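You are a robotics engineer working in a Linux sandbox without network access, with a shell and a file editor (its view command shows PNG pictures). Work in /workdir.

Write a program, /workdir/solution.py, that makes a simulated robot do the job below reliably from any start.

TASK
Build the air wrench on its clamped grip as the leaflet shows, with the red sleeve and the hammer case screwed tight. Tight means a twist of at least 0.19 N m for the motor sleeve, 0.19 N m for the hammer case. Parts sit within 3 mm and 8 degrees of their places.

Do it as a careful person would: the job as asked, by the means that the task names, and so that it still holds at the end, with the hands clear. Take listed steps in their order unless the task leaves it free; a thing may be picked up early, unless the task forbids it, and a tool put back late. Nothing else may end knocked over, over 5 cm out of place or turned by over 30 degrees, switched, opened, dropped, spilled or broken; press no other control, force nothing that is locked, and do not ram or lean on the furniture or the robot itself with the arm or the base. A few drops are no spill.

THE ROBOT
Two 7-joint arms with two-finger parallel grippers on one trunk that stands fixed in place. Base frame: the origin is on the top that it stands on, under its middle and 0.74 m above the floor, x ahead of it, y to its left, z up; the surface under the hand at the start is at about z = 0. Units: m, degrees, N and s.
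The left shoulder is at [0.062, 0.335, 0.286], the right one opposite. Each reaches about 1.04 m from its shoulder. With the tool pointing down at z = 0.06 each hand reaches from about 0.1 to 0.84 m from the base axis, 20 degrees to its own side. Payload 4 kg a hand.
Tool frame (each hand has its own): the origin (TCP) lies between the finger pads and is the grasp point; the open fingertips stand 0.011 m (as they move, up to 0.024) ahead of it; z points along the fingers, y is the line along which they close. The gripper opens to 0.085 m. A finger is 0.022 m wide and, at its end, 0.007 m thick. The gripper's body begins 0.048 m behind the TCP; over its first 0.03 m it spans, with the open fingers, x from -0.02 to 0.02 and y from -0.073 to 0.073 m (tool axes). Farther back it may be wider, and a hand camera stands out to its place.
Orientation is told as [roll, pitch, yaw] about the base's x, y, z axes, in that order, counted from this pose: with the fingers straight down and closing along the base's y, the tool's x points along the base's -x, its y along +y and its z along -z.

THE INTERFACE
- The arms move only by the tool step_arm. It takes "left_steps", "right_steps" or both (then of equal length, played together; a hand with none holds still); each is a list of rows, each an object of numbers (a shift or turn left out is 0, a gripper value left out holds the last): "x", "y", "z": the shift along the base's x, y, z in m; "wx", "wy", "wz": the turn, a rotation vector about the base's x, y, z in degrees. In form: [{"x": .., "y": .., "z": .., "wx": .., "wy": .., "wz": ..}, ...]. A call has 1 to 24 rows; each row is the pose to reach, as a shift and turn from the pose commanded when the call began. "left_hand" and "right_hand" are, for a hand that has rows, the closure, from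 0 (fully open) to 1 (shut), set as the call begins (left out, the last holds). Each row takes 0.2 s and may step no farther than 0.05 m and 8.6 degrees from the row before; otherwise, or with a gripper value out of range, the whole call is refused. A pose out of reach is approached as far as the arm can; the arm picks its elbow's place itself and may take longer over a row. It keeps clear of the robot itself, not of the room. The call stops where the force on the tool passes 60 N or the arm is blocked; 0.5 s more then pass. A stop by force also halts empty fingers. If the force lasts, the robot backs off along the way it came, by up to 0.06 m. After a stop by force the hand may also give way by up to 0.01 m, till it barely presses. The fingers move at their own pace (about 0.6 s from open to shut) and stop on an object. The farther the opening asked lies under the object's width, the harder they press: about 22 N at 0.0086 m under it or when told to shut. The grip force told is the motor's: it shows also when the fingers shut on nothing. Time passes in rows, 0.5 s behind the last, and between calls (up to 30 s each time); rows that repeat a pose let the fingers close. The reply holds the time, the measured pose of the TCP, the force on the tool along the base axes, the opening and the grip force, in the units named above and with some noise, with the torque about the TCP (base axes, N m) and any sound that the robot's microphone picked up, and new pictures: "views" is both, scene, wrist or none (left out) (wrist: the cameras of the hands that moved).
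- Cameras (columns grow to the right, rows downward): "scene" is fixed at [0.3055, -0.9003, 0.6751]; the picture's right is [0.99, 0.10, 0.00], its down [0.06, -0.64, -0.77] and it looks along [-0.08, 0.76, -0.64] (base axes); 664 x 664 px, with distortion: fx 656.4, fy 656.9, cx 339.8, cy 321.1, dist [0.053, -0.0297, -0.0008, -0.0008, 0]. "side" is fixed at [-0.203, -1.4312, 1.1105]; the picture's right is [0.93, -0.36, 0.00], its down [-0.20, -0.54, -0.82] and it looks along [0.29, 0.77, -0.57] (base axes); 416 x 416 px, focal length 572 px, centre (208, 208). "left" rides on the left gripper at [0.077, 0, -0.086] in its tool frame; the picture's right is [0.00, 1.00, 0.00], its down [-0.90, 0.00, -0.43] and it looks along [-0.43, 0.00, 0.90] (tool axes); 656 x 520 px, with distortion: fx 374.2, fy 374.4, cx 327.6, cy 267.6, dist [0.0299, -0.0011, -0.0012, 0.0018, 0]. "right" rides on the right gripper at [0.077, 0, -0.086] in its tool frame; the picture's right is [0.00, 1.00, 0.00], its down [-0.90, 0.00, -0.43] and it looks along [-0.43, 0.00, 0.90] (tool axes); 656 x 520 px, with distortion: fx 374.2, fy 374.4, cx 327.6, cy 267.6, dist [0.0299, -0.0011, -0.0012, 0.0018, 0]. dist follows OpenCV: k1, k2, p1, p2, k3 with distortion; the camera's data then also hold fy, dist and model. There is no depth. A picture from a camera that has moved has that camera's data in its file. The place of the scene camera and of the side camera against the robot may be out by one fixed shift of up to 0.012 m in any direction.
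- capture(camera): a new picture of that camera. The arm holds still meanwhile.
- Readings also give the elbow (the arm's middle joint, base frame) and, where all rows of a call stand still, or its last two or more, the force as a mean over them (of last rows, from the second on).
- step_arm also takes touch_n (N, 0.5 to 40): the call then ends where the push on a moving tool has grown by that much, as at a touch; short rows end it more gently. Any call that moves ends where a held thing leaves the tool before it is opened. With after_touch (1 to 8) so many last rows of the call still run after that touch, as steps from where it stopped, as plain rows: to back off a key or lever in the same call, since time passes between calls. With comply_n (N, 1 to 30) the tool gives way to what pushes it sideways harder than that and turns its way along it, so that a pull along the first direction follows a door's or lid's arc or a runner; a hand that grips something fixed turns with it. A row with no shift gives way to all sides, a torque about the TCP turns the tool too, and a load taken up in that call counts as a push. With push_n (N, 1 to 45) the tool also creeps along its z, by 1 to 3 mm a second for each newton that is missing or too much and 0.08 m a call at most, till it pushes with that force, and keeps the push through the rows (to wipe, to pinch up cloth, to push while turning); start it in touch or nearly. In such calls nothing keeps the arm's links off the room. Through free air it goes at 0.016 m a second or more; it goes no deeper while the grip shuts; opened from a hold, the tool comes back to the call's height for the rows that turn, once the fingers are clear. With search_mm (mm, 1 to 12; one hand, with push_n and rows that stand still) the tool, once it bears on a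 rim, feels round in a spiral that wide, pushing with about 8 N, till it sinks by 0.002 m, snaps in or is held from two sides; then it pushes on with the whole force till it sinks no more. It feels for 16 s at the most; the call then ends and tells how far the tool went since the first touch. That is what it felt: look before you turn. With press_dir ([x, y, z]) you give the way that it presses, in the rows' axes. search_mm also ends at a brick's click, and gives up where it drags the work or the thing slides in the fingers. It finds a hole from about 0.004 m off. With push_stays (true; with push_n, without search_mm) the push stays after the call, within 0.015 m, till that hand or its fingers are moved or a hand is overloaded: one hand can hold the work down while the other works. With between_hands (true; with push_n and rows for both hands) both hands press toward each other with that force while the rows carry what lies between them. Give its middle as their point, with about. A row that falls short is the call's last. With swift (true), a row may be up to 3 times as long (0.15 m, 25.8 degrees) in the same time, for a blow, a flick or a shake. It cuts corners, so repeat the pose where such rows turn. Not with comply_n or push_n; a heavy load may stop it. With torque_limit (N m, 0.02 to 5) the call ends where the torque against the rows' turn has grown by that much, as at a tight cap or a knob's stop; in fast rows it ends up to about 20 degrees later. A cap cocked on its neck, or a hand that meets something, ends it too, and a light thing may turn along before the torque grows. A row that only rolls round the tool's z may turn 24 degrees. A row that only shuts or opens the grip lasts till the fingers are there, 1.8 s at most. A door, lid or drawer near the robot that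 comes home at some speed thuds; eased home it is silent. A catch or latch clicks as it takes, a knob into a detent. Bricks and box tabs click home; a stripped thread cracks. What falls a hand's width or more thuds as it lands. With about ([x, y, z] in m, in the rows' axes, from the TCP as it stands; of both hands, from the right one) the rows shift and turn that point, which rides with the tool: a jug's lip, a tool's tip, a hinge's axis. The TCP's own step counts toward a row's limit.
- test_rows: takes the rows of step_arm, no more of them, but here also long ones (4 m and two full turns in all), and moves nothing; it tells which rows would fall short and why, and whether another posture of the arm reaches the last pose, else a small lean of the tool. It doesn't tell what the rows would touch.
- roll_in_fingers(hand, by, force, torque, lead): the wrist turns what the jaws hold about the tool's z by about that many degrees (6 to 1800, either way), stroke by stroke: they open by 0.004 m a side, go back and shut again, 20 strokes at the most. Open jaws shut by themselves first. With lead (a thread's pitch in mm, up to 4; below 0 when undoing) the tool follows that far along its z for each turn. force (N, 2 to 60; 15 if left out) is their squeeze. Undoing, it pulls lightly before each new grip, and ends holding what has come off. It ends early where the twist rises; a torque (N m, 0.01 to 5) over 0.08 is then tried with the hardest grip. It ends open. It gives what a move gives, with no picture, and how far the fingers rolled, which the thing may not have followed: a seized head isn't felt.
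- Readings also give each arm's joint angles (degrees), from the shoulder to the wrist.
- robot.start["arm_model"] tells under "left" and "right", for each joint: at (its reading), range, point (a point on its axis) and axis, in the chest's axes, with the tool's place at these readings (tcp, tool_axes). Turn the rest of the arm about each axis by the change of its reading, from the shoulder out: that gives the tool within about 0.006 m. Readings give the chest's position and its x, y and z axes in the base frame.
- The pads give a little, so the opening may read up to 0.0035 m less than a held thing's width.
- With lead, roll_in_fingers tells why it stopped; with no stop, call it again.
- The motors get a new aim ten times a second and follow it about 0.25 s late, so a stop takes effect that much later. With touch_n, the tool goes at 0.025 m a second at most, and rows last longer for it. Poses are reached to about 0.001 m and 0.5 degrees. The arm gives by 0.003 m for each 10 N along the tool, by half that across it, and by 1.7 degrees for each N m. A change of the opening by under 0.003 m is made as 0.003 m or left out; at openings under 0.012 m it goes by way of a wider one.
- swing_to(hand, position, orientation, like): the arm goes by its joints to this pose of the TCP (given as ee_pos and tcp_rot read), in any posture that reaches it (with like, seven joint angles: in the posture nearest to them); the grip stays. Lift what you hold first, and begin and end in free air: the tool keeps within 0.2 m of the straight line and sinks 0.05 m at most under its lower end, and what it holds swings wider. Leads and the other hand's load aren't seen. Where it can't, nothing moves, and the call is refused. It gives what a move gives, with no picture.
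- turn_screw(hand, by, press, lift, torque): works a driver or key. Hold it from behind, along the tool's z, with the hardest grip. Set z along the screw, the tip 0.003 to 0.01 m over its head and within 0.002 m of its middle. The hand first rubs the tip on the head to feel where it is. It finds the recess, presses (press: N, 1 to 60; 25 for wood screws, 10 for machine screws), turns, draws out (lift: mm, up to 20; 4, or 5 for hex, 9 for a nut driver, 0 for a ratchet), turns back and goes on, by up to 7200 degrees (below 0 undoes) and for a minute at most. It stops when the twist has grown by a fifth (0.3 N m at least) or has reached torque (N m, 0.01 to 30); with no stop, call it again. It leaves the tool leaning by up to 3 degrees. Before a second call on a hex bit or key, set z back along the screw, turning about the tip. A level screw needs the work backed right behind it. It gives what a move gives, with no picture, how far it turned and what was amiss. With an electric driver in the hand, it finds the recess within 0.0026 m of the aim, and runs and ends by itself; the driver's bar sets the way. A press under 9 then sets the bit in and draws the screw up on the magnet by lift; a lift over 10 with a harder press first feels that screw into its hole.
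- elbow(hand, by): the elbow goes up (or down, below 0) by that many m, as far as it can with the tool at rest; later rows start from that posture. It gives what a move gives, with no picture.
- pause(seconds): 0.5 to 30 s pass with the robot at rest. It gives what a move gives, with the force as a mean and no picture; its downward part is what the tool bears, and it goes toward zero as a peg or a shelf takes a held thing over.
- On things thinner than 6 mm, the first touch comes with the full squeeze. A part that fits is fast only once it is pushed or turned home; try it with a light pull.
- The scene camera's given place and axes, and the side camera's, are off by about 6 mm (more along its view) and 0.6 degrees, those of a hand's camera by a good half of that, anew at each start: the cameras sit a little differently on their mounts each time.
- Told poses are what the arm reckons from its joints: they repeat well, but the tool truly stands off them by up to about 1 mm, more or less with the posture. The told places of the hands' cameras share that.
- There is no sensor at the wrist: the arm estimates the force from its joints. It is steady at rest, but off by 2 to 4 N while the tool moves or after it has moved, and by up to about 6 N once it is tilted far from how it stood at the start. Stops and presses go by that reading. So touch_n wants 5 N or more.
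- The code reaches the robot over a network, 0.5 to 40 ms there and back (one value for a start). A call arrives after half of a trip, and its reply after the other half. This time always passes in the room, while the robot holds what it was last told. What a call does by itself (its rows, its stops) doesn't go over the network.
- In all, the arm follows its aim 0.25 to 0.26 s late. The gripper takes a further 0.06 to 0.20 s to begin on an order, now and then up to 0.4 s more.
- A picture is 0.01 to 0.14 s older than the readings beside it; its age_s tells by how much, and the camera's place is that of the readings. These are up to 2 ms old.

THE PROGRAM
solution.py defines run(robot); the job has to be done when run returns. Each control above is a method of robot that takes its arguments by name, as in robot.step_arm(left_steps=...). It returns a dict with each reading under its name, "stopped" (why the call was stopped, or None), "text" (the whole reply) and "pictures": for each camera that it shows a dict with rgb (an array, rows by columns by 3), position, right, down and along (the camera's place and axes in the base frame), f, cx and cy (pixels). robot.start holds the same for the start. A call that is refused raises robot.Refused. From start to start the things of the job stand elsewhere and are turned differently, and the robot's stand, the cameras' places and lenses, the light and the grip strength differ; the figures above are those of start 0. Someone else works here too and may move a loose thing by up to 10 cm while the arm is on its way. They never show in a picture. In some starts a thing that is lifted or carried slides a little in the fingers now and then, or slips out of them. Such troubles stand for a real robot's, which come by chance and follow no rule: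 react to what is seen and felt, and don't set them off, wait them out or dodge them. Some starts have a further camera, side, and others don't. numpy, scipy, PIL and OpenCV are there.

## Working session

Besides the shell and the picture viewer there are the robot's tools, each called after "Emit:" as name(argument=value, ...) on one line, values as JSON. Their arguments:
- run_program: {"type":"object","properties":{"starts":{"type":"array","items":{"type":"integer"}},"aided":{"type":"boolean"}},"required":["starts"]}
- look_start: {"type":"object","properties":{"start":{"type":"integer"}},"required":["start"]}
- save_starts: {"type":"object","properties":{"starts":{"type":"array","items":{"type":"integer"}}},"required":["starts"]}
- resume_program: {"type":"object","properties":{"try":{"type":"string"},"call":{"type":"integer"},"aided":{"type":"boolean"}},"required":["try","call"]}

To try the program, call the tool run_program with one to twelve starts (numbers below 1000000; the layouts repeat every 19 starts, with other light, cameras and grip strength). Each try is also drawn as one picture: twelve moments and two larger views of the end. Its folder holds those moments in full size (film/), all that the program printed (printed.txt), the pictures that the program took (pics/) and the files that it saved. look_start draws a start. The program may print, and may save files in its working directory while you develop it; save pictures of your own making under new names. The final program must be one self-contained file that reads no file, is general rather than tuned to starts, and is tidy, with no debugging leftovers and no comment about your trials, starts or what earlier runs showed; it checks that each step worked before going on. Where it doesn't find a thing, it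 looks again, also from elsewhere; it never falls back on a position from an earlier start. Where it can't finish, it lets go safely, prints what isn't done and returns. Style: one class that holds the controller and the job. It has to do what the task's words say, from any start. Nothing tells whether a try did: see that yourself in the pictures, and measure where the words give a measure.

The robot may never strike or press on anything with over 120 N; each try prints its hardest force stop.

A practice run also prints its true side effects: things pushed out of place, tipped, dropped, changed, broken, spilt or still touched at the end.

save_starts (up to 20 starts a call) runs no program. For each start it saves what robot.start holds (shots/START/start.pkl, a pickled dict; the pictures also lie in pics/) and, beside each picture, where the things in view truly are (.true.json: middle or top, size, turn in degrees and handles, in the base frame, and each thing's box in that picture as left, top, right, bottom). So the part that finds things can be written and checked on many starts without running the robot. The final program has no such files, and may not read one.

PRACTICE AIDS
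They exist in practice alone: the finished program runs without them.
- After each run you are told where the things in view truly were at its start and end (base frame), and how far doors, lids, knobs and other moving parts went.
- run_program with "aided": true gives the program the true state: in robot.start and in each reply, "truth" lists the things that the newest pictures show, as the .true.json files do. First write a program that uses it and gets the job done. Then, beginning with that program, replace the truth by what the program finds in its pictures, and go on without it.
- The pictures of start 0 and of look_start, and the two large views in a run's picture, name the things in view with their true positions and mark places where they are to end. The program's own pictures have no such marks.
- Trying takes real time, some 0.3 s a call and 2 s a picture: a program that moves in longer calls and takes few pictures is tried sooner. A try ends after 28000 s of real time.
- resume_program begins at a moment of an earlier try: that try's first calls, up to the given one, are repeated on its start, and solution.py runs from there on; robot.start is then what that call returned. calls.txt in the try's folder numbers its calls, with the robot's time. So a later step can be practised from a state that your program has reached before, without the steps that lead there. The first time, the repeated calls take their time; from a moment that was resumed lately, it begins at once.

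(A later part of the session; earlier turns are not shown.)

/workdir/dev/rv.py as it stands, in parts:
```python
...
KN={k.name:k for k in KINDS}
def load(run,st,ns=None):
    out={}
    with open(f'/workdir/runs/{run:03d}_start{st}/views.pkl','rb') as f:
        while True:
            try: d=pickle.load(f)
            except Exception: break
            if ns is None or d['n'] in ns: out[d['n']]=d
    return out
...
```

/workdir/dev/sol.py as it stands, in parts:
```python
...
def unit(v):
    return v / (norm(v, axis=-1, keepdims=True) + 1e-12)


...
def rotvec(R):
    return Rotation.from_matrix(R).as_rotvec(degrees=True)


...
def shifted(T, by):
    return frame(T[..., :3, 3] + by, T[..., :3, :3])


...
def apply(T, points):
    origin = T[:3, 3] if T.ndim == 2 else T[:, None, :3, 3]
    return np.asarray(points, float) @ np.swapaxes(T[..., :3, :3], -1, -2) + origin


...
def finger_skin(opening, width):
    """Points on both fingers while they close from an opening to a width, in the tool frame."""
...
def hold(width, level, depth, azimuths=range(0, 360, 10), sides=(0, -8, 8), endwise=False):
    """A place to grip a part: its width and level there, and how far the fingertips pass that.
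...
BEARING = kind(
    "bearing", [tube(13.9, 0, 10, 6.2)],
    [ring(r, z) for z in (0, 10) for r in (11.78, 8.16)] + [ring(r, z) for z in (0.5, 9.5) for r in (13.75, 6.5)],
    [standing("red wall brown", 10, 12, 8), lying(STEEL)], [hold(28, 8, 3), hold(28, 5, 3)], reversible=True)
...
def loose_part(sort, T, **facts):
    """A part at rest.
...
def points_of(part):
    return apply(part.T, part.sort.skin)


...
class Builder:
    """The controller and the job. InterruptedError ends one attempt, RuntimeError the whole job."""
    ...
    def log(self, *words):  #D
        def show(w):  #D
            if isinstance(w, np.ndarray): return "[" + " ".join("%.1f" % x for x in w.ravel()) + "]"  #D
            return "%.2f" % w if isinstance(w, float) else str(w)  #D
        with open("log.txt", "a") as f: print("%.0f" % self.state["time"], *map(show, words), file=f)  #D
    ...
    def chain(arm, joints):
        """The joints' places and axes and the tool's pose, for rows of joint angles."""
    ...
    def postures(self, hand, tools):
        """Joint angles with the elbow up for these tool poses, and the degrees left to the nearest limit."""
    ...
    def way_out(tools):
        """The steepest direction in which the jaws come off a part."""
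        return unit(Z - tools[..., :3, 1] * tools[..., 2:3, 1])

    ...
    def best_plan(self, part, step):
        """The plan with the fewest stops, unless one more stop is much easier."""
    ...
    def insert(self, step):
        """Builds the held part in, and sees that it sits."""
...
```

View /workdir/my/ends.png

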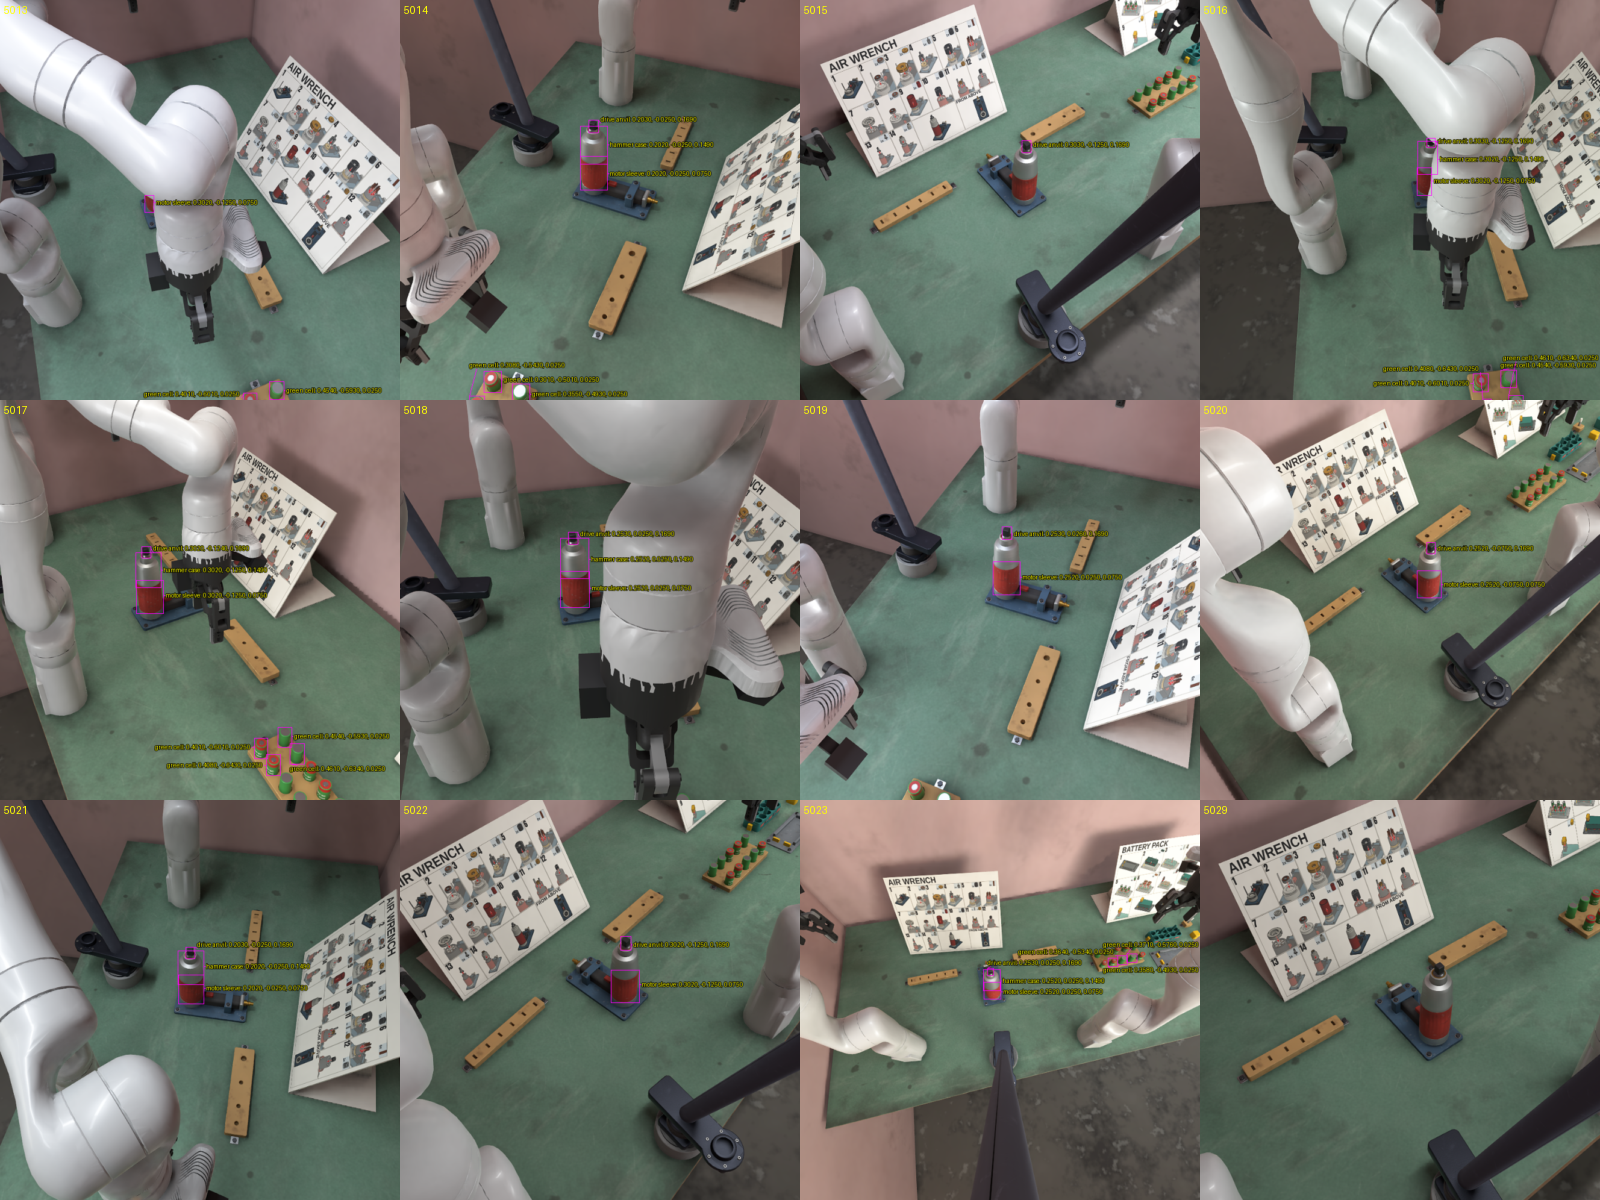

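```bash
cd /workdir; grep "swing right" runs/029_start5018/log.txt | awk '$1<430' | tail -4; awk '$1>=400 && $1<=470' runs/029_start5018/log.txt | grep -v trim | cut -c1-200; awk '$2>410 && $2<432' runs/029_start5018/calls.txt; echo; grep -h "STOP" runs/02[1-9]*/log.txt | cut -c1-220; cat > dev/sw1.py <<'EOF'
from rv import *
class FakeRobot:
    class Refused(Exception): pass
    def __init__(s,st): s.start=pickle.load(open(f'../shots/{st%19}/start.pkl','rb'))
D=load(29,5018,[17,60]); d=D[60]; b=Builder(FakeRobot(5018)); b.log=lambda *a:print(*a)
b.mount=d['mount']; b.grip=d['grip']; b.bench=d['bench']; b.room,b.wood=D[17]['room']
for s,(nm,seat) in zip(b.steps,d['stack']): s.done=True; s.seat=seat
b.parts=[loose_part(KN[nm],T) for nm,_,T in d['parts']]; b.parked={'right'}
p=[p for p in b.parts if p.sort is BEARING][0]; step=[s for s in b.steps if not s.done][0]
pick=b.best_plan(p,step); print(pick.hand,pick.grasp,pick.cost)
planned=p.T@pick.offset; out=b.way_out(planned); tips=apply(planned,finger_skin(pick.opening,pick.hold.width)); above=(points_of(p)@out).max()-(tips@out).min()+0.004
goal=shifted(planned,out*above+Z*0.022); print(goal[:3,3])
h='right'; q0=b.postures(h,b.rest[h][None])[0]; print('q0',q0)
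for lift in(0,0.03,0.06,0.1):
    q1=b.postures(h,shifted(goal,Z*lift)[None])[0]; print(lift,q1)
    if lift==0.06:
        P=b.chain(b.arm[h],np.linspace(q0[0],q1[0],21))[2]
        for k,T in enumerate(P): print(k,T[:3,3]*1e3,np.linspace(q0[0],q1[0],21)[k])
print('stopped at',b.chain(b.arm[h],np.array([[61.9,31.6,4.9,104.7,-3.4,48.4,-67.2]]))[2][0][:3,3]*1e3)
EOF
cd dev; python3 sw1.py
```

```text
286     swing right 68.50 4.80 [63.1 59.9 0.6 47.6 -0.5 72.6 -53.5] 0.64
300     swing right 118.90 6.70 [63.6 20.3 -0.8 102.4 0.6 57.3 67.7] 0.80
314     swing right 87.60 5.70 [-25.9 2.7 10.7 102.6 -0.4 74.9 36.6] 10.70
426     swing right 103.80 5.60 [61.9 31.6 4.9 104.7 -3.4 48.4 -67.2] 31.27
403     swing left 67.30 4.20 [55.9 14.6 -2.3 110.9 1.0 54.4 42.3] 2.30
404     look 58
404   sight 0.74 [-0.0 -0.0 0.0] [0.0 0.0 0.0]
404   held 0.42 1
411   in True 92.81 want 92.50 [0.0 0.4] [-0.5 -0.8 1.8]
414     look 59
415     look 60
415   check 0.55 0.00 else 0.38 4.00 colour True
415 PICK bearing 0.00 [23.9 176.4 4.4] right 28.00 [150.0 -15.0 0.0] 6.44 41.00 [240.0 200.0 4.4]
421     swing left 75.90 6.00 [-23.4 1.1 10.3 104.1 -0.4 74.9 33.9] 10.30
426     swing right 103.80 5.60 [61.9 31.6 4.9 104.7 -3.4 48.4 -67.2] 31.27
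426 STOP right stopped (right hand): the arm was blocked (hand on something outside); the commanded pose  [247.7 -150.6 17.2] [274.3 24.3 108.2] 
426 MISHAP the right arm was held up
430 PICK bearing 0.00 [23.9 176.4 4.4] right 28.00 [350.0 15.0 0.0] 6.65 41.00 [240.0 200.0 4.4]
441     swing right 167.30 9.20 [83.7 39.8 -1.6 94.4 -19.1 46.2 98.5] 1.75
442     look 61
442   seen bearing 0.32 [-0.4 0.9 0.0] [0.0 0.0 0.0]
442   wider bearing 0.32 [-0.3 0.9 0.0] [0.0 0.0 0.0]
442   wider bearing 0.33 [-0.4 0.8 0.0] [0.0 0.0 0.0]
446   at [0.2 0.5 -2.0] True False
447   shut 28.20 [0.8 -0.6 -0.1] [-1.3 -1.3 7.9]
453     swing right 38.90 2.70 [65.2 40.0 0.1 94.1 -17.9 36.3 58.6] 0.17
454     look 62
454   held 0.35 1
458   down True [-0.5 -0.2 0.2] [-0.5 -0.2 1.7]
460 PICK bearing 0.00 [240.0 200.0 4.4] right 28.00 [310.0 0.0 0.0] 0.01 41.00 None
465     swing right 58.70 3.70 [70.6 46.0 -0.9 79.1 0.7 55.0 -1.5] 0.90
466     look 63
466   seen bearing 0.39 [-0.2 -0.3 0.0] [0.0 0.0 0.0]
468   at [-0.0 -0.5 0.3] False False
469   shut 27.50 [0.6 -0.2 0.3] [-1.3 -0.3 1.5]
256 410.9 s step_arm
257 411.8 s step_arm
258 413.3 s step_arm
259 414.0 s step_arm
260 414.0 s capture
261 414.9 s step_arm
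262 414.9 s capture
263 420.9 s swing_to
264 426.5 s swing_to
265 428.2 s step_arm
266 429.5 s step_arm
267 431.7 s step_arm

403 STOP left stopped in row 6 (left hand): the held thing left the tool; the commanded pose is now the  [0.1 -0.2 -0.1] [395.7 216.1 85.4] 
614 STOP right stopped (right hand): the held thing left the tool; the commanded pose is now the measured [264.4 -473.5 -136.3] [555.5 -417.5 143.2] 
403 STOP right stopped (right hand): the held thing left the tool; the commanded pose is now the measured [25.1 65.0 2.0] [220.7 22.5 203.4] 
153 STOP right stopped (right hand): the held thing left the tool; the commanded pose is now the measured [194.5 246.2 -36.6] [496.4 120.8 112.9] 
462 STOP right stopped in row 3 (right hand): the held thing left the tool; the commanded pose is now the [-0.4 0.3 0.4] [307.4 -534.3 131.3] 
416 STOP right stopped (right hand): the arm was blocked (hand on something outside); the commanded pose  [241.9 -141.8 9.9] [268.2 33.6 100.9] 
340 STOP left stopped in row 6 (left hand): the held thing left the tool; the commanded pose is now the  [0.0 0.1 -0.5] [351.6 332.9 85.0] 
344 STOP right stopped in row 6 (right hand): the held thing left the tool; the commanded pose is now the [-0.0 0.0 0.7] [348.1 196.5 86.2] 
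294 STOP right stopped in row 2 (right hand): the held thing left the tool; the commanded pose is now the [-0.1 -0.0 -0.0] [312.2 212.8 115.5] 
596 STOP left stopped in row 3 (left hand): the held thing left the tool; the commanded pose is now the  [-0.4 -0.2 0.4] [399.5 299.9 118.3] 
241 STOP left stopped (left hand): the held thing left the tool; the commanded pose is now the measured  [30.0 -50.8 -12.7] [332.0 -175.5 207.4] 
318 STOP right stopped (right hand): the held thing left the tool; the commanded pose is now the measured [0.6 -0.2 0.5] [193.9 -22.5 137.1] 
384 STOP left stopped in row 3 (left hand): the held thing left the tool; the commanded pose is now the  [0.2 0.4 0.7] [161.8 -67.8 122.5] 
634 STOP left stopped in row 6 (left hand): the held thing left the tool; the commanded pose is now the  [-0.4 0.0 -4.5] [400.5 182.1 81.0] 
498 STOP right stopped in row 6 (right hand): the held thing left the tool; the commanded pose is now the [-0.1 -0.7 -5.5] [183.4 142.3 46.8] 
326 STOP right stopped in row 6 (right hand): the held thing left the tool; the commanded pose is now the [-0.3 0.3 -0.1] [362.0 263.4 85.4] 
370 STOP left stopped in row 6 (left hand): the held thing left the tool; the commanded pose is now the  [-0.2 0.1 -4.8] [353.1 261.0 80.7] 
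265 STOP right stopped in row 5 (right hand): the held thing left the tool; the commanded pose is now the [0.4 0.5 -6.8] [423.5 44.9 78.7] 
929 STOP right stopped in row 6 (right hand): the held thing left the tool; the commanded pose is now the [-0.5 -0.0 -13.9] [637.6 -412.6 207.6] 
337 STOP left stopped (left hand): the held thing left the tool; the commanded pose is now the measured  [122.6 196.6 -88.3] [356.6 217.8 142.4] 
796 STOP left stopped in row 10 (left hand): the held thing left the tool; the commanded pose is now the [-0.3 0.2 -34.5] [252.0 23.9 166.7] 
361 STOP left stopped (left hand): the held thing left the tool; the commanded pose is now the measured  [116.0 311.0 -103.0] [361.9 318.9 128.6] 
756 STOP left stopped (left hand): the held thing left the tool; the commanded pose is now the measured  [-54.7 -35.7 -59.8] [197.7 -10.3 189.7] 
960 STOP right stopped (right hand): the held thing left the tool; the commanded pose is now the measured [94.0 -133.4 -49.0] [344.0 -92.9 201.5] 
215 STOP right stopped (right hand): the held thing left the tool; the commanded pose is now the measured [-21.4 174.2 -23.8] [281.1 49.6 170.7] 
282 STOP right stopped (right hand): the held thing left the tool; the commanded pose is now the measured [31.6 44.5 -9.7] [352.8 -77.2 191.7] 
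592 STOP right stopped (right hand): the held thing left the tool; the commanded pose is now the measured [46.2 69.4 -4.9] [330.0 -57.8 196.4] 
1292 STOP right stopped in row 6 (right hand): the held thing left the tool; the commanded pose is now the [0.3 0.5 0.4] [647.8 -423.2 72.0] 
1327 STOP right stopped (right hand): the held thing left the tool; the commanded pose is now the measured [101.8 -15.7 -3.9] [406.3 -156.0 217.1] 
1511 STOP left stopped in row 6 (left hand): the held thing left the tool; the commanded pose is now the  [-0.1 0.1 0.2] [416.7 -291.9 53.5] 
282 STOP right stopped (right hand): the held thing left the tool; the commanded pose is now the measured [25.4 42.8 -9.4] [285.1 -14.4 191.5] 
507 STOP right stopped in row 3 (right hand): the held thing left the tool; the commanded pose is now the [-0.3 -0.3 0.3] [239.3 95.7 142.8] 
1428 STOP left stopped in row 6 (left hand): the held thing left the tool; the commanded pose is now the  [-0.0 -0.1 0.2] [327.7 -245.4 59.9] 
944 STOP left stopped in row 6 (left hand): the held thing left the tool; the commanded pose is now the  [0.2 0.4 0.6] [181.6 -208.4 59.6] 
782 STOP right stopped in row 3 (right hand): the held thing left the tool; the commanded pose is now the [0.3 0.3 -0.4] [311.8 -329.7 130.7] 
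929 STOP right stopped (right hand): the held thing left the tool; the commanded pose is now the measured [17.2 158.7 -71.1] [319.8 33.7 170.7] 
603 STOP right stopped (right hand): the held thing left the tool; the commanded pose is now the measured [-68.9 118.3 -89.1] [183.7 143.6 112.5] 
777 STOP left stopped in row 6 (left hand): the held thing left the tool; the commanded pose is now the  [-0.3 0.4 0.1] [399.7 363.9 58.0] 
843 STOP left stopped in row 6 (left hand): the held thing left the tool; the commanded pose is now the  [0.3 -2.2 12.4] [159.2 -65.8 84.1] 
444 STOP left stopped (left hand): the held thing left the tool; the commanded pose is now the measured  [110.1 162.1 -66.6] [354.9 171.0 164.6] 
1240 STOP left stopped (left hand): the held thing left the tool; the commanded pose is now the measured  [45.5 -92.0 -0.3] [313.8 -282.2 94.1] 
342 STOP left stopped (left hand): the held thing left the tool; the commanded pose is now the measured  [33.9 41.9 -14.6] [325.4 -67.7 186.3] 
464 STOP left stopped (left hand): the held thing left the tool; the commanded pose is now the measured  [21.9 -10.5 1.7] [343.7 10.6 111.8] 
407 STOP right stopped (right hand): the held thing left the tool; the commanded pose is now the measured [31.1 78.2 1.0] [227.2 35.0 202.6] 
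503 STOP left stopped in row 5 (left hand): the held thing left the tool; the commanded pose is now the  [-0.1 0.2 -49.0] [216.2 -136.7 172.1] 
1044 STOP right stopped in row 4 (right hand): the held thing left the tool; the commanded pose is now the [-0.3 0.7 -69.7] [494.3 -483.9 136.5] 
426 STOP right stopped (right hand): the arm was blocked (hand on something outside); the commanded pose  [247.7 -150.6 17.2] [274.3 24.3 108.2] 
126 STOP left stopped in row 6 (left hand): the held thing left the tool; the commanded pose is now the  [0.0 -0.3 -1.2] [340.9 19.6 56.7] 
right [150. -15.   0.] 6.453165501364877
[0.03 0.17 0.06]
q0 [[-35.86   2.87   0.   102.38   0.    74.75  35.87]]
0 [[ 85.59  40.25   0.   101.58 -24.64  34.06 -95.55]]
0.03 [[ 85.59  37.08   0.   100.41 -22.26  38.05 -98.49]]
0.06 [[  85.59   34.14    0.     98.84  -20.32   42.25 -101.03]]
0 [ 323.84 -518.79  314.02] [-35.86   2.87   0.   102.38   0.    74.75  35.87]
1 [ 354.21 -490.58  306.03] [-29.78   4.43   0.   102.21  -1.01  73.12  29.02]
2 [ 381.25 -458.08  297.87] [-23.71   6.     0.   102.03  -2.03  71.5   22.18]
3 [ 404.37 -421.71  289.54] [-17.64   7.56   0.   101.85  -3.05  69.87  15.33]
4 [ 423.09 -382.    281.04] [-11.57   9.12   0.   101.67  -4.06  68.25   8.49]
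5 [ 436.95 -339.51  272.38] [ -5.5   10.69   0.   101.5   -5.08  66.62   1.64]
6 [ 445.61 -294.87  263.54] [  0.58  12.25   0.   101.32  -6.09  65.    -5.2 ]
7 [ 448.77 -248.74  254.53] [  6.65  13.81   0.   101.14  -7.11  63.37 -12.05]
8 [ 446.26 -201.82  245.35] [ 12.72  15.38   0.   100.96  -8.13  61.75 -18.89]
9 [ 437.96 -154.84  236.  ] [ 18.79  16.94   0.   100.79  -9.14  60.12 -25.74]
10 [ 423.88 -108.52  226.46] [ 24.86  18.5    0.   100.61 -10.16  58.5  -32.58]
11 [404.1  -63.58 216.75] [ 30.94  20.07   0.   100.43 -11.17  56.87 -39.43]
12 [378.79 -20.74 206.86] [ 37.01  21.63   0.   100.26 -12.19  55.25 -46.27]
13 [348.22  19.33 196.78] [ 43.08  23.19   0.   100.08 -13.2   53.63 -53.12]
14 [312.74  55.98 186.52] [ 49.15  24.76   0.    99.9  -14.22  52.   -59.96]
15 [272.78  88.61 176.07] [ 55.23  26.32   0.    99.72 -15.24  50.38 -66.81]
16 [228.84 116.68 165.43] [ 61.3   27.88   0.    99.55 -16.25  48.75 -73.65]
17 [181.47 139.72 154.61] [ 67.37  29.45   0.    99.37 -17.27  47.13 -80.5 ]
18 [131.3  157.33 143.6 ] [ 73.44  31.01   0.    99.19 -18.28  45.5  -87.34]
19 [ 79.   169.19 132.41] [ 79.51  32.57   0.    99.01 -19.3   43.88 -94.19]
20 [ 25.26 175.05 121.03] [  85.59   34.14    0.     98.84  -20.32   42.25 -101.03]
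0.1 [[  85.59   30.62    0.     96.15  -18.27   48.12 -103.92]]
stopped at [274.95  23.79 108.51]
```

```bash
cd /workdir/dev; cat > sw2.py <<'EOF'
import glob,re,numpy as np
np.set_printoptions(precision=1,suppress=True,linewidth=170)
R=[]
for d in sorted(glob.glob('/workdir/runs/02[479]_start*')):
    L=open(d+'/log.txt').read().split('\n')
    for k,l in enumerate(L):
        m=re.match(r'(\d+) +swing (\w+) (\S+) (\S+) \[(.*)\] (\S+)',l)
        if m and 'STOP' not in L[k+1]: R.append((float(m[3]),float(m[4]),float(m[6]),d.split('/')[-1],m[1],m[2],m[5]))
a=np.array([r[:3] for r in R]); print(len(a))
for lo in range(0,330,30):
    m=(a[:,0]>=lo)&(a[:,0]<lo+30)
    if m.any(): print(lo,m.sum(),np.percentile(a[m,1]-a[m,0]/20,[0,5,50,90,97,99,100]))
ex=a[:,1]-a[:,0]/20
for k in np.argsort(-ex)[:40]: print('%.1f'%ex[k],R[k])
print('posture off',np.percentile(a[:,2],[50,90,99,100]))
for k in np.argsort(-a[:,2])[:10]: print(R[k])
EOF
python3 sw2.py; grep -l "arm was blocked" ../runs/0*/log.txt; grep -c REFUSED ../runs/02[79]*/log.txt | tr '\n' ' '
```

```text
3657
0 596 [ 0.5  0.6  0.8  1.3  6.5 13.7 14.4]
30 983 [ 0.4  0.5  0.8  1.3 11.3 13.7 30.7]
60 922 [ 0.2  0.3  0.8  1.7 11.7 23.8 30.8]
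90 661 [ 0.1  0.2  0.8  1.7 11.  15.1 30.8]
120 307 [ 0.   0.7  0.9  2.9 11.5 13.  25.4]
150 159 [-0.   0.7  0.9  2.   4.2  4.4  7.7]
180 19 [ 0.8  0.8  0.8  5.9 18.2 26.6 30.9]
210 6 [0.7 0.7 1.3 7.5 9.2 9.7 9.9]
240 3 [0.8 0.8 0.8 0.9 0.9 0.9 0.9]
270 1 [1.4 1.4 1.4 1.4 1.4 1.4 1.4]
30.9 (194.7, 40.6, 2.71, '027_start12005', '684', 'left', '35.8 31.6 2.6 112.4 13.7 44.0 -120.0')
30.8 (101.5, 35.9, 0.9, '024_start4025', '991', 'right', '-9.5 44.3 0.9 60.1 -0.9 75.7 -4.6')
30.8 (73.8, 34.5, 1.4, '024_start4015', '293', 'left', '3.3 -5.4 1.4 110.4 0.0 75.3 -2.1')
30.8 (88.9, 35.2, 0.8, '024_start4025', '1597', 'right', '44.0 -5.1 0.8 124.2 0.7 75.8 1.6')
30.7 (89.8, 35.2, 2.3, '024_start4025', '1360', 'right', '17.5 1.7 2.3 127.0 -0.3 51.1 0.2')
30.7 (31.9, 32.3, 1.19, '027_start4040', '280', 'left', '73.6 33.9 1.1 106.1 31.0 48.7 -122.4')
30.7 (76.1, 34.5, 3.2, '027_start12005', '553', 'left', '76.7 22.4 -3.2 99.4 1.5 58.0 -5.6')
30.5 (66.8, 33.8, 4.8, '024_start4025', '1482', 'right', '-31.7 3.0 4.8 102.2 -0.4 75.1 36.6')
29.9 (90.5, 34.4, 2.2, '024_start4025', '1243', 'right', '-31.6 31.0 2.2 84.8 -1.3 64.3 4.0')
29.7 (81.4, 33.8, 0.6, '027_start12005', '506', 'left', '67.1 51.6 0.6 45.3 -0.5 83.3 -6.7')
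28.9 (73.7, 32.6, 1.4, '024_start4027', '455', 'left', '3.3 -5.6 1.4 110.6 0.1 74.9 -1.9')
28.6 (100.6, 33.6, 3.9, '024_start4015', '371', 'right', '-32.6 2.6 3.9 102.5 -0.3 74.7 36.5')
28.4 (104.7, 33.6, 0.35, '024_start4015', '436', 'left', '76.4 29.7 -0.3 115.0 5.7 33.5 28.8')
26.5 (86.2, 30.8, 0.5, '024_start4025', '1719', 'right', '71.8 0.9 0.5 127.8 0.1 51.2 3.8')
25.8 (76.1, 29.6, 1.9, '027_start12005', '459', 'left', '57.9 29.7 -1.9 87.1 1.1 63.2 -0.1')
25.4 (120.9, 31.4, 7.2, '024_start4025', '1634', 'right', '-67.2 4.7 7.2 123.9 -0.9 51.5 0.2')
24.4 (74.5, 28.1, 0.4, '027_start12005', '630', 'left', '44.7 13.7 0.0 112.5 -0.1 53.8 0.4')
23.4 (91.7, 28.0, 0.3, '024_start4025', '1403', 'right', '-47.1 15.5 0.3 109.8 0.0 54.8 2.2')
21.8 (82.1, 25.9, 0.24, '024_start4025', '1145', 'right', '-23.2 34.4 0.2 82.4 2.4 48.6 -8.3')
21.5 (30.0, 23.0, 4.76, '024_start4025', '2020', 'left', '-11.8 -4.9 -3.7 137.4 10.1 59.8 31.9')
19.4 (79.0, 23.3, 0.7, '027_start12005', '589', 'left', '44.5 43.7 -0.7 61.3 0.4 75.2 -0.1')
18.7 (84.7, 22.9, 1.7, '024_start4025', '1546', 'right', '43.3 42.7 -1.7 63.2 1.1 74.1 0.0')
18.3 (125.4, 24.6, 1.8, '024_start4025', '1673', 'right', '57.2 28.9 -1.8 88.7 0.8 62.6 0.9')
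17.6 (73.1, 21.3, 0.5, '024_start4025', '1911', 'left', '-8.7 44.0 0.5 60.5 -0.5 75.4 -5.9')
16.6 (63.3, 19.8, 0.7, '024_start4025', '1517', 'left', '1.5 -5.6 -0.4 110.5 0.0 75.0 -2.0')
16.6 (92.9, 21.2, 0.24, '024_start4030', '937', 'left', '79.0 22.3 -0.2 99.4 0.2 58.2 -4.1')
16.4 (85.0, 20.6, 2.4, '024_start4025', '1278', 'right', '-19.6 3.2 2.4 125.4 0.1 51.4 6.9')
16.2 (71.2, 19.8, 2.5, '027_start4034', '966', 'right', '33.6 44.8 -2.5 104.5 -70.2 45.5 136.3')
15.6 (77.7, 19.5, 1.1, '024_start4025', '1944', 'left', '-13.0 22.6 -1.1 99.0 0.5 58.4 -3.4')
15.3 (91.7, 19.9, 6.9, '024_start4030', '872', 'left', '65.4 2.5 -6.8 126.2 0.5 51.2 2.6')
15.2 (84.9, 19.4, 0.25, '027_start12009', '1554', 'right', '10.0 52.9 0.0 79.7 4.4 87.0 4.5')
15.0 (119.2, 21.0, 1.3, '024_start4020', '115', 'left', '18.4 29.4 -1.3 114.5 0.8 36.3 9.8')
15.0 (48.8, 17.4, 27.4, '027_start4040', '56', 'left', '-6.3 0.7 27.4 104.6 -0.3 74.7 33.8')
14.8 (106.9, 20.1, 6.2, '024_start4025', '1980', 'left', '23.9 4.0 -6.2 105.1 0.6 70.8 -30.4')
14.4 (13.4, 15.1, 1.8, '029_start5017', '58', 'left', '3.7 -5.7 1.8 110.7 0.0 74.8 -2.0')
14.3 (13.1, 15.0, 1.6, '029_start5022', '56', 'left', '3.6 -5.6 1.6 110.6 0.1 75.0 -2.1')
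14.2 (31.1, 15.8, 0.5, '024_start4014', '110', 'left', '77.5 23.8 -0.3 114.4 0.5 42.0 -78.1')
14.2 (48.7, 16.6, 27.3, '024_start4020', '51', 'left', '-6.6 0.6 27.3 104.7 -0.4 74.6 33.8')
14.1 (25.6, 15.4, 3.7, '024_start4013', '53', 'left', '-7.1 -5.0 3.7 110.0 0.2 75.0 11.0')
14.1 (48.9, 16.5, 27.9, '024_start4018', '54', 'left', '-6.1 0.6 27.9 104.8 -0.5 74.5 34.1')
posture off [ 1.5  5.7 12.7 31.2]
(114.7, 7.4, 31.2, '027_start4039', '1091', 'left', '-2.1 0.1 31.2 77.6 0.2 102.4 33.1')
(27.6, 2.2, 30.3, '027_start4039', '1094', 'left', '-3.2 0.7 30.3 104.7 -0.1 74.8 33.4')
(0.0, 2.4, 30.3, '027_start4039', '1098', 'left', '-3.2 0.7 30.3 104.7 -0.1 74.8 33.4')
(49.1, 15.0, 28.2, '027_start4039', '57', 'left', '-5.9 0.8 28.2 104.6 -0.6 74.8 34.4')
(48.7, 16.2, 28.2, '024_start4030', '54', 'left', '-5.6 0.6 28.2 104.8 -0.4 74.7 33.7')
(48.9, 16.3, 28.0, '024_start4016', '51', 'left', '-5.9 0.7 28.0 104.7 -0.5 74.7 33.8')
(48.9, 16.5, 27.9, '024_start4018', '54', 'left', '-6.1 0.6 27.9 104.8 -0.5 74.5 34.1')
(48.9, 15.2, 27.9, '029_start5018', '56', 'left', '-5.9 0.6 27.9 104.8 -0.3 74.5 33.9')
(48.9, 15.8, 27.8, '027_start4037', '57', 'left', '-6.2 0.7 27.8 104.8 -0.6 74.6 34.3')
(48.8, 15.7, 27.8, '029_start5023', '56', 'left', '-6.0 0.8 27.8 104.6 -0.3 74.8 34.0')
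../runs/007_start0/log.txt
../runs/011_start1/log.txt
../runs/021_start4011/log.txt
../runs/029_start5018/log.txt
../runs/027_start12002/log.txt:3 ../runs/027_start12005/log.txt:1 ../runs/027_start12009/log.txt:1 ../runs/027_start4032/log.txt:0 ../runs/027_start4033/log.txt:0 ../runs/027_start4034/log.txt:0 ../runs/027_start4035/log.txt:1 ../runs/027_start4036/log.txt:3 ../runs/027_start4037/log.txt:0 ../runs/027_start4038/log.txt:1 ../runs/027_start4039/log.txt:1 ../runs/027_start4040/log.txt:2 ../runs/029_start5013/log.txt:3 ../runs/029_start5014/log.txt:0 ../runs/029_start5015/log.txt:0 ../runs/029_start5016/log.txt:0 ../runs/029_start5017/log.txt:1 ../runs/029_start5018/log.txt:3 ../runs/029_start5019/log.txt:0 ../runs/029_start5020/log.txt:2 ../runs/029_start5021/log.txt:0 ../runs/029_start5022/log.txt:0 ../runs/029_start5023/log.txt:1 ../runs/029_start5029/log.txt:0 
```

```bash
cd /workdir/dev; grep -B3 -A3 "arm was blocked" ../runs/021_start4011/log.txt | cut -c1-150; grep "swing right" ../runs/021_start4011/log.txt | awk '$1<416' | tail -1; cat >> sw1.py <<'EOF'
from scipy.optimize import least_squares
G=shifted(goal,Z*0.03); s0=np.array([-25.9,2.7,10.7,102.6,-0.4,74.9,36.6]); stop=np.array([61.9,31.6,4.9,104.7,-3.4,48.4,-67.2])
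def ik(G,q,q3):
    def f(x):
        qq=np.insert(x,2,q3); T=b.chain(b.arm[h],qq[None])[2][0]; return np.r_[(T[:3,3]-G[:3,3])*1e3,rotvec(T[:3,:3]@G[:3,:3].T)*5]
    return np.insert(least_squares(f,np.delete(q,2)).x,2,q3)
q=b.postures(h,G[None])[0][0]
for q3 in range(-40,41,10):
    q1=ik(G,q,q3); s=(stop-s0)@(q1-s0)/norm(q1-s0)**2; print(q3,q1,'share %.2f'%s,'res',stop-s0-s*(q1-s0))
P=b.chain(b.arm[h],np.linspace(s0,q,41))[2][:,:3,3]; c=unit(P[-1]-P[0]); off=P-P[0]; print('bulge',norm(off-np.outer(off@c,c),axis=1).max(),norm(P-np.linspace(P[0],P[-1],41),axis=1).max())
T=b.chain(b.arm[h],stop[None])[2][0]; off=T[:3,3]-P[0]; print('stop off line',(off-(off@c)*c)*1e3,off@c/norm(P[-1]-P[0]),T[:3,2],G[:3,2])
EOF
python3 sw1.py | tail -12
```

```text
404 PICK bearing 0.00 [23.5 177.0 4.4] right 28.00 [150.0 -15.0 0.0] 6.48 41.00 [240.0 200.0 4.4]
410     swing left 78.70 5.90 [-26.1 1.1 7.4 104.1 -0.4 74.8 33.5] 7.40
416     swing right 86.00 5.50 [52.2 34.9 -7.6 101.1 0.7 51.3 -49.4] 49.20
416 STOP right stopped (right hand): the arm was blocked (hand on something outside); the commanded pose  [241.9 -141.8 9.9] [268.2 33.6 100.9] 
416 MISHAP the right arm was held up
419 PICK bearing 0.00 [23.5 177.0 4.4] right 28.00 [350.0 15.0 0.0] 6.70 41.00 [240.0 200.0 4.4]
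429     swing right 148.50 8.20 [83.6 39.9 -1.5 94.3 -19.5 46.3 98.8] 1.50
301     swing right 90.20 5.60 [-29.7 2.6 6.9 102.6 -0.4 74.7 36.9] 6.90
stopped at [274.95  23.79 108.51]
-40 [  60.5    44.35  -40.     99.37   22.62   38.01 -136.85] share 0.64 res [ 32.54   2.26  26.63   4.16 -17.73  -2.9    7.15]
-30 [  66.22   41.27  -30.     99.61   10.38   36.2  -126.44] share 0.69 res [ 24.56   2.42  22.14   4.15 -10.4    0.07   8.14]
-20 [  72.38   39.1   -20.     99.87   -1.41   35.76 -116.29] share 0.73 res [16.41  2.46 16.5   4.08 -2.27  1.94  7.27]
-10 [  78.82   37.72  -10.    100.15  -12.35   36.44 -106.85] share 0.75 res [8.82 2.49 9.81 3.95 6.01 2.5  4.39]
0 [ 85.42  37.07   0.   100.44 -22.27  38.06 -98.33] share 0.77 res [ 2.42  2.54  2.41  3.76 13.77  1.75 -0.32]
10 [ 92.06  37.13  10.   100.72 -31.18  40.48 -90.78] share 0.76 res [-2.37  2.58 -5.26  3.54 20.53 -0.19 -6.43]
20 [ 98.62  37.89  20.   101.   -39.22  43.65 -84.12] share 0.75 res [ -5.41   2.55 -12.76   3.3   26.06  -3.11 -13.44]
30 [104.97  39.43  30.   101.26 -46.53  47.59 -78.23] share 0.72 res [ -6.74   2.37 -19.74   3.07  30.33  -6.77 -20.85]
40 [110.98  41.84  40.   101.5  -53.3   52.39 -73.04] share 0.69 res [ -6.5    1.94 -25.98   2.86  33.44 -10.99 -28.27]
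bulge 0.2589540902561085 0.2614998066484212
stop off line [161.91  53.8  -48.3 ] 0.7049306943319451 [-0.04 -0.07 -1.  ] [-0.22  0.13 -0.97]
```

```bash
cd /workdir; ls src dev; wc -l src/*; cat dev/edit1.py; cat dev/build.py
```

```text
dev:
__pycache__
apartstat.py
build.py
cal12.pkl
cal8.pkl
calall.py
calfix.py
calfix2.py
calfix3.py
calfix4.py
calfix5.py
calfix6.py
calfix7.py
calpad.py
caltest.py
cam.py
colstat.py
core0.py
dettest.py
dimfit.py
drive.py
drops.py
dry.py
e1.py
e30.py
e31.py
e_v9.py
e_v9b.py
e_v9c.py
e_v9d.py
edit1.py
endtest.py
eng.py
exp.py
found.py
kin.py
lg.sh
lint.py
mont.py
mounts.pkl
mounts2.pkl
none0.pkl
none6.pkl
nonetest.py
o1.txt
o2.txt
obs.pkl
partdims.py
partdims2.py
plantest.py
posetest.py
rb.py
rect.py
rv.py
seek2.py
seektest.py
show.py
sl5.npy
sleeves.pkl
sleeves.py
sleeves2.pkl
sleeves2.py
sleeves3.py
sleeves4.py
sleeves5.py
slidstat.py
sol.py
state.py
stats.py
stock.py
stock2.py
survey0.py
sw1.py
sw2.py
t.py
t.txt
t0.txt
t1.py
t2.py
top.py
vanecol.pkl

src:
00_base.py
10_shapes.py
12_kinds.py
14_maps.py
16_steps.py
20_class.py
30_vision.py
32_find.py
40_plan.py
50_job.py
   176 src/00_base.py
    97 src/10_shapes.py
   145 src/12_kinds.py
    68 src/14_maps.py
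    34 src/16_steps.py
   261 src/20_class.py
   196 src/30_vision.py
   262 src/32_find.py
   254 src/40_plan.py
   760 src/50_job.py
  2253 total
import re
def sub(f,a,b,n=1):
    p='/workdir/src/'+f; t=open(p).read(); assert t.count(a)>=1,(f,a); assert n==0 or t.count(a)==n,(f,a,t.count(a)); open(p,'w').write(t.replace(a,b))
def method(f,name,new):
    p='/workdir/src/'+f; t=open(p).read()
    m=re.search(r'(    @staticmethod\n)?    def %s\(.*?(?=\n\n(?:    def |    @|    # --|\ndef )|\n  #D\n|\n*\Z)'%name,t,re.S); assert m,name
    open(p,'w').write(t[:m.start()]+new.strip('\n')+t[m.end():])
import glob,re,sys
def text(): return ''.join(open(f).read() for f in sorted(glob.glob('/workdir/src/*.py')))
t=text()
open('/workdir/dev/sol.py','w').write(t)
if 'final' in sys.argv:
    t=''.join(l for l in t.splitlines(True) if not l.rstrip().endswith('#D'))
    open('/workdir/solution.py','w').write(t)
elif 'run' in sys.argv:
    open('/workdir/solution.py','w').write(t)
```

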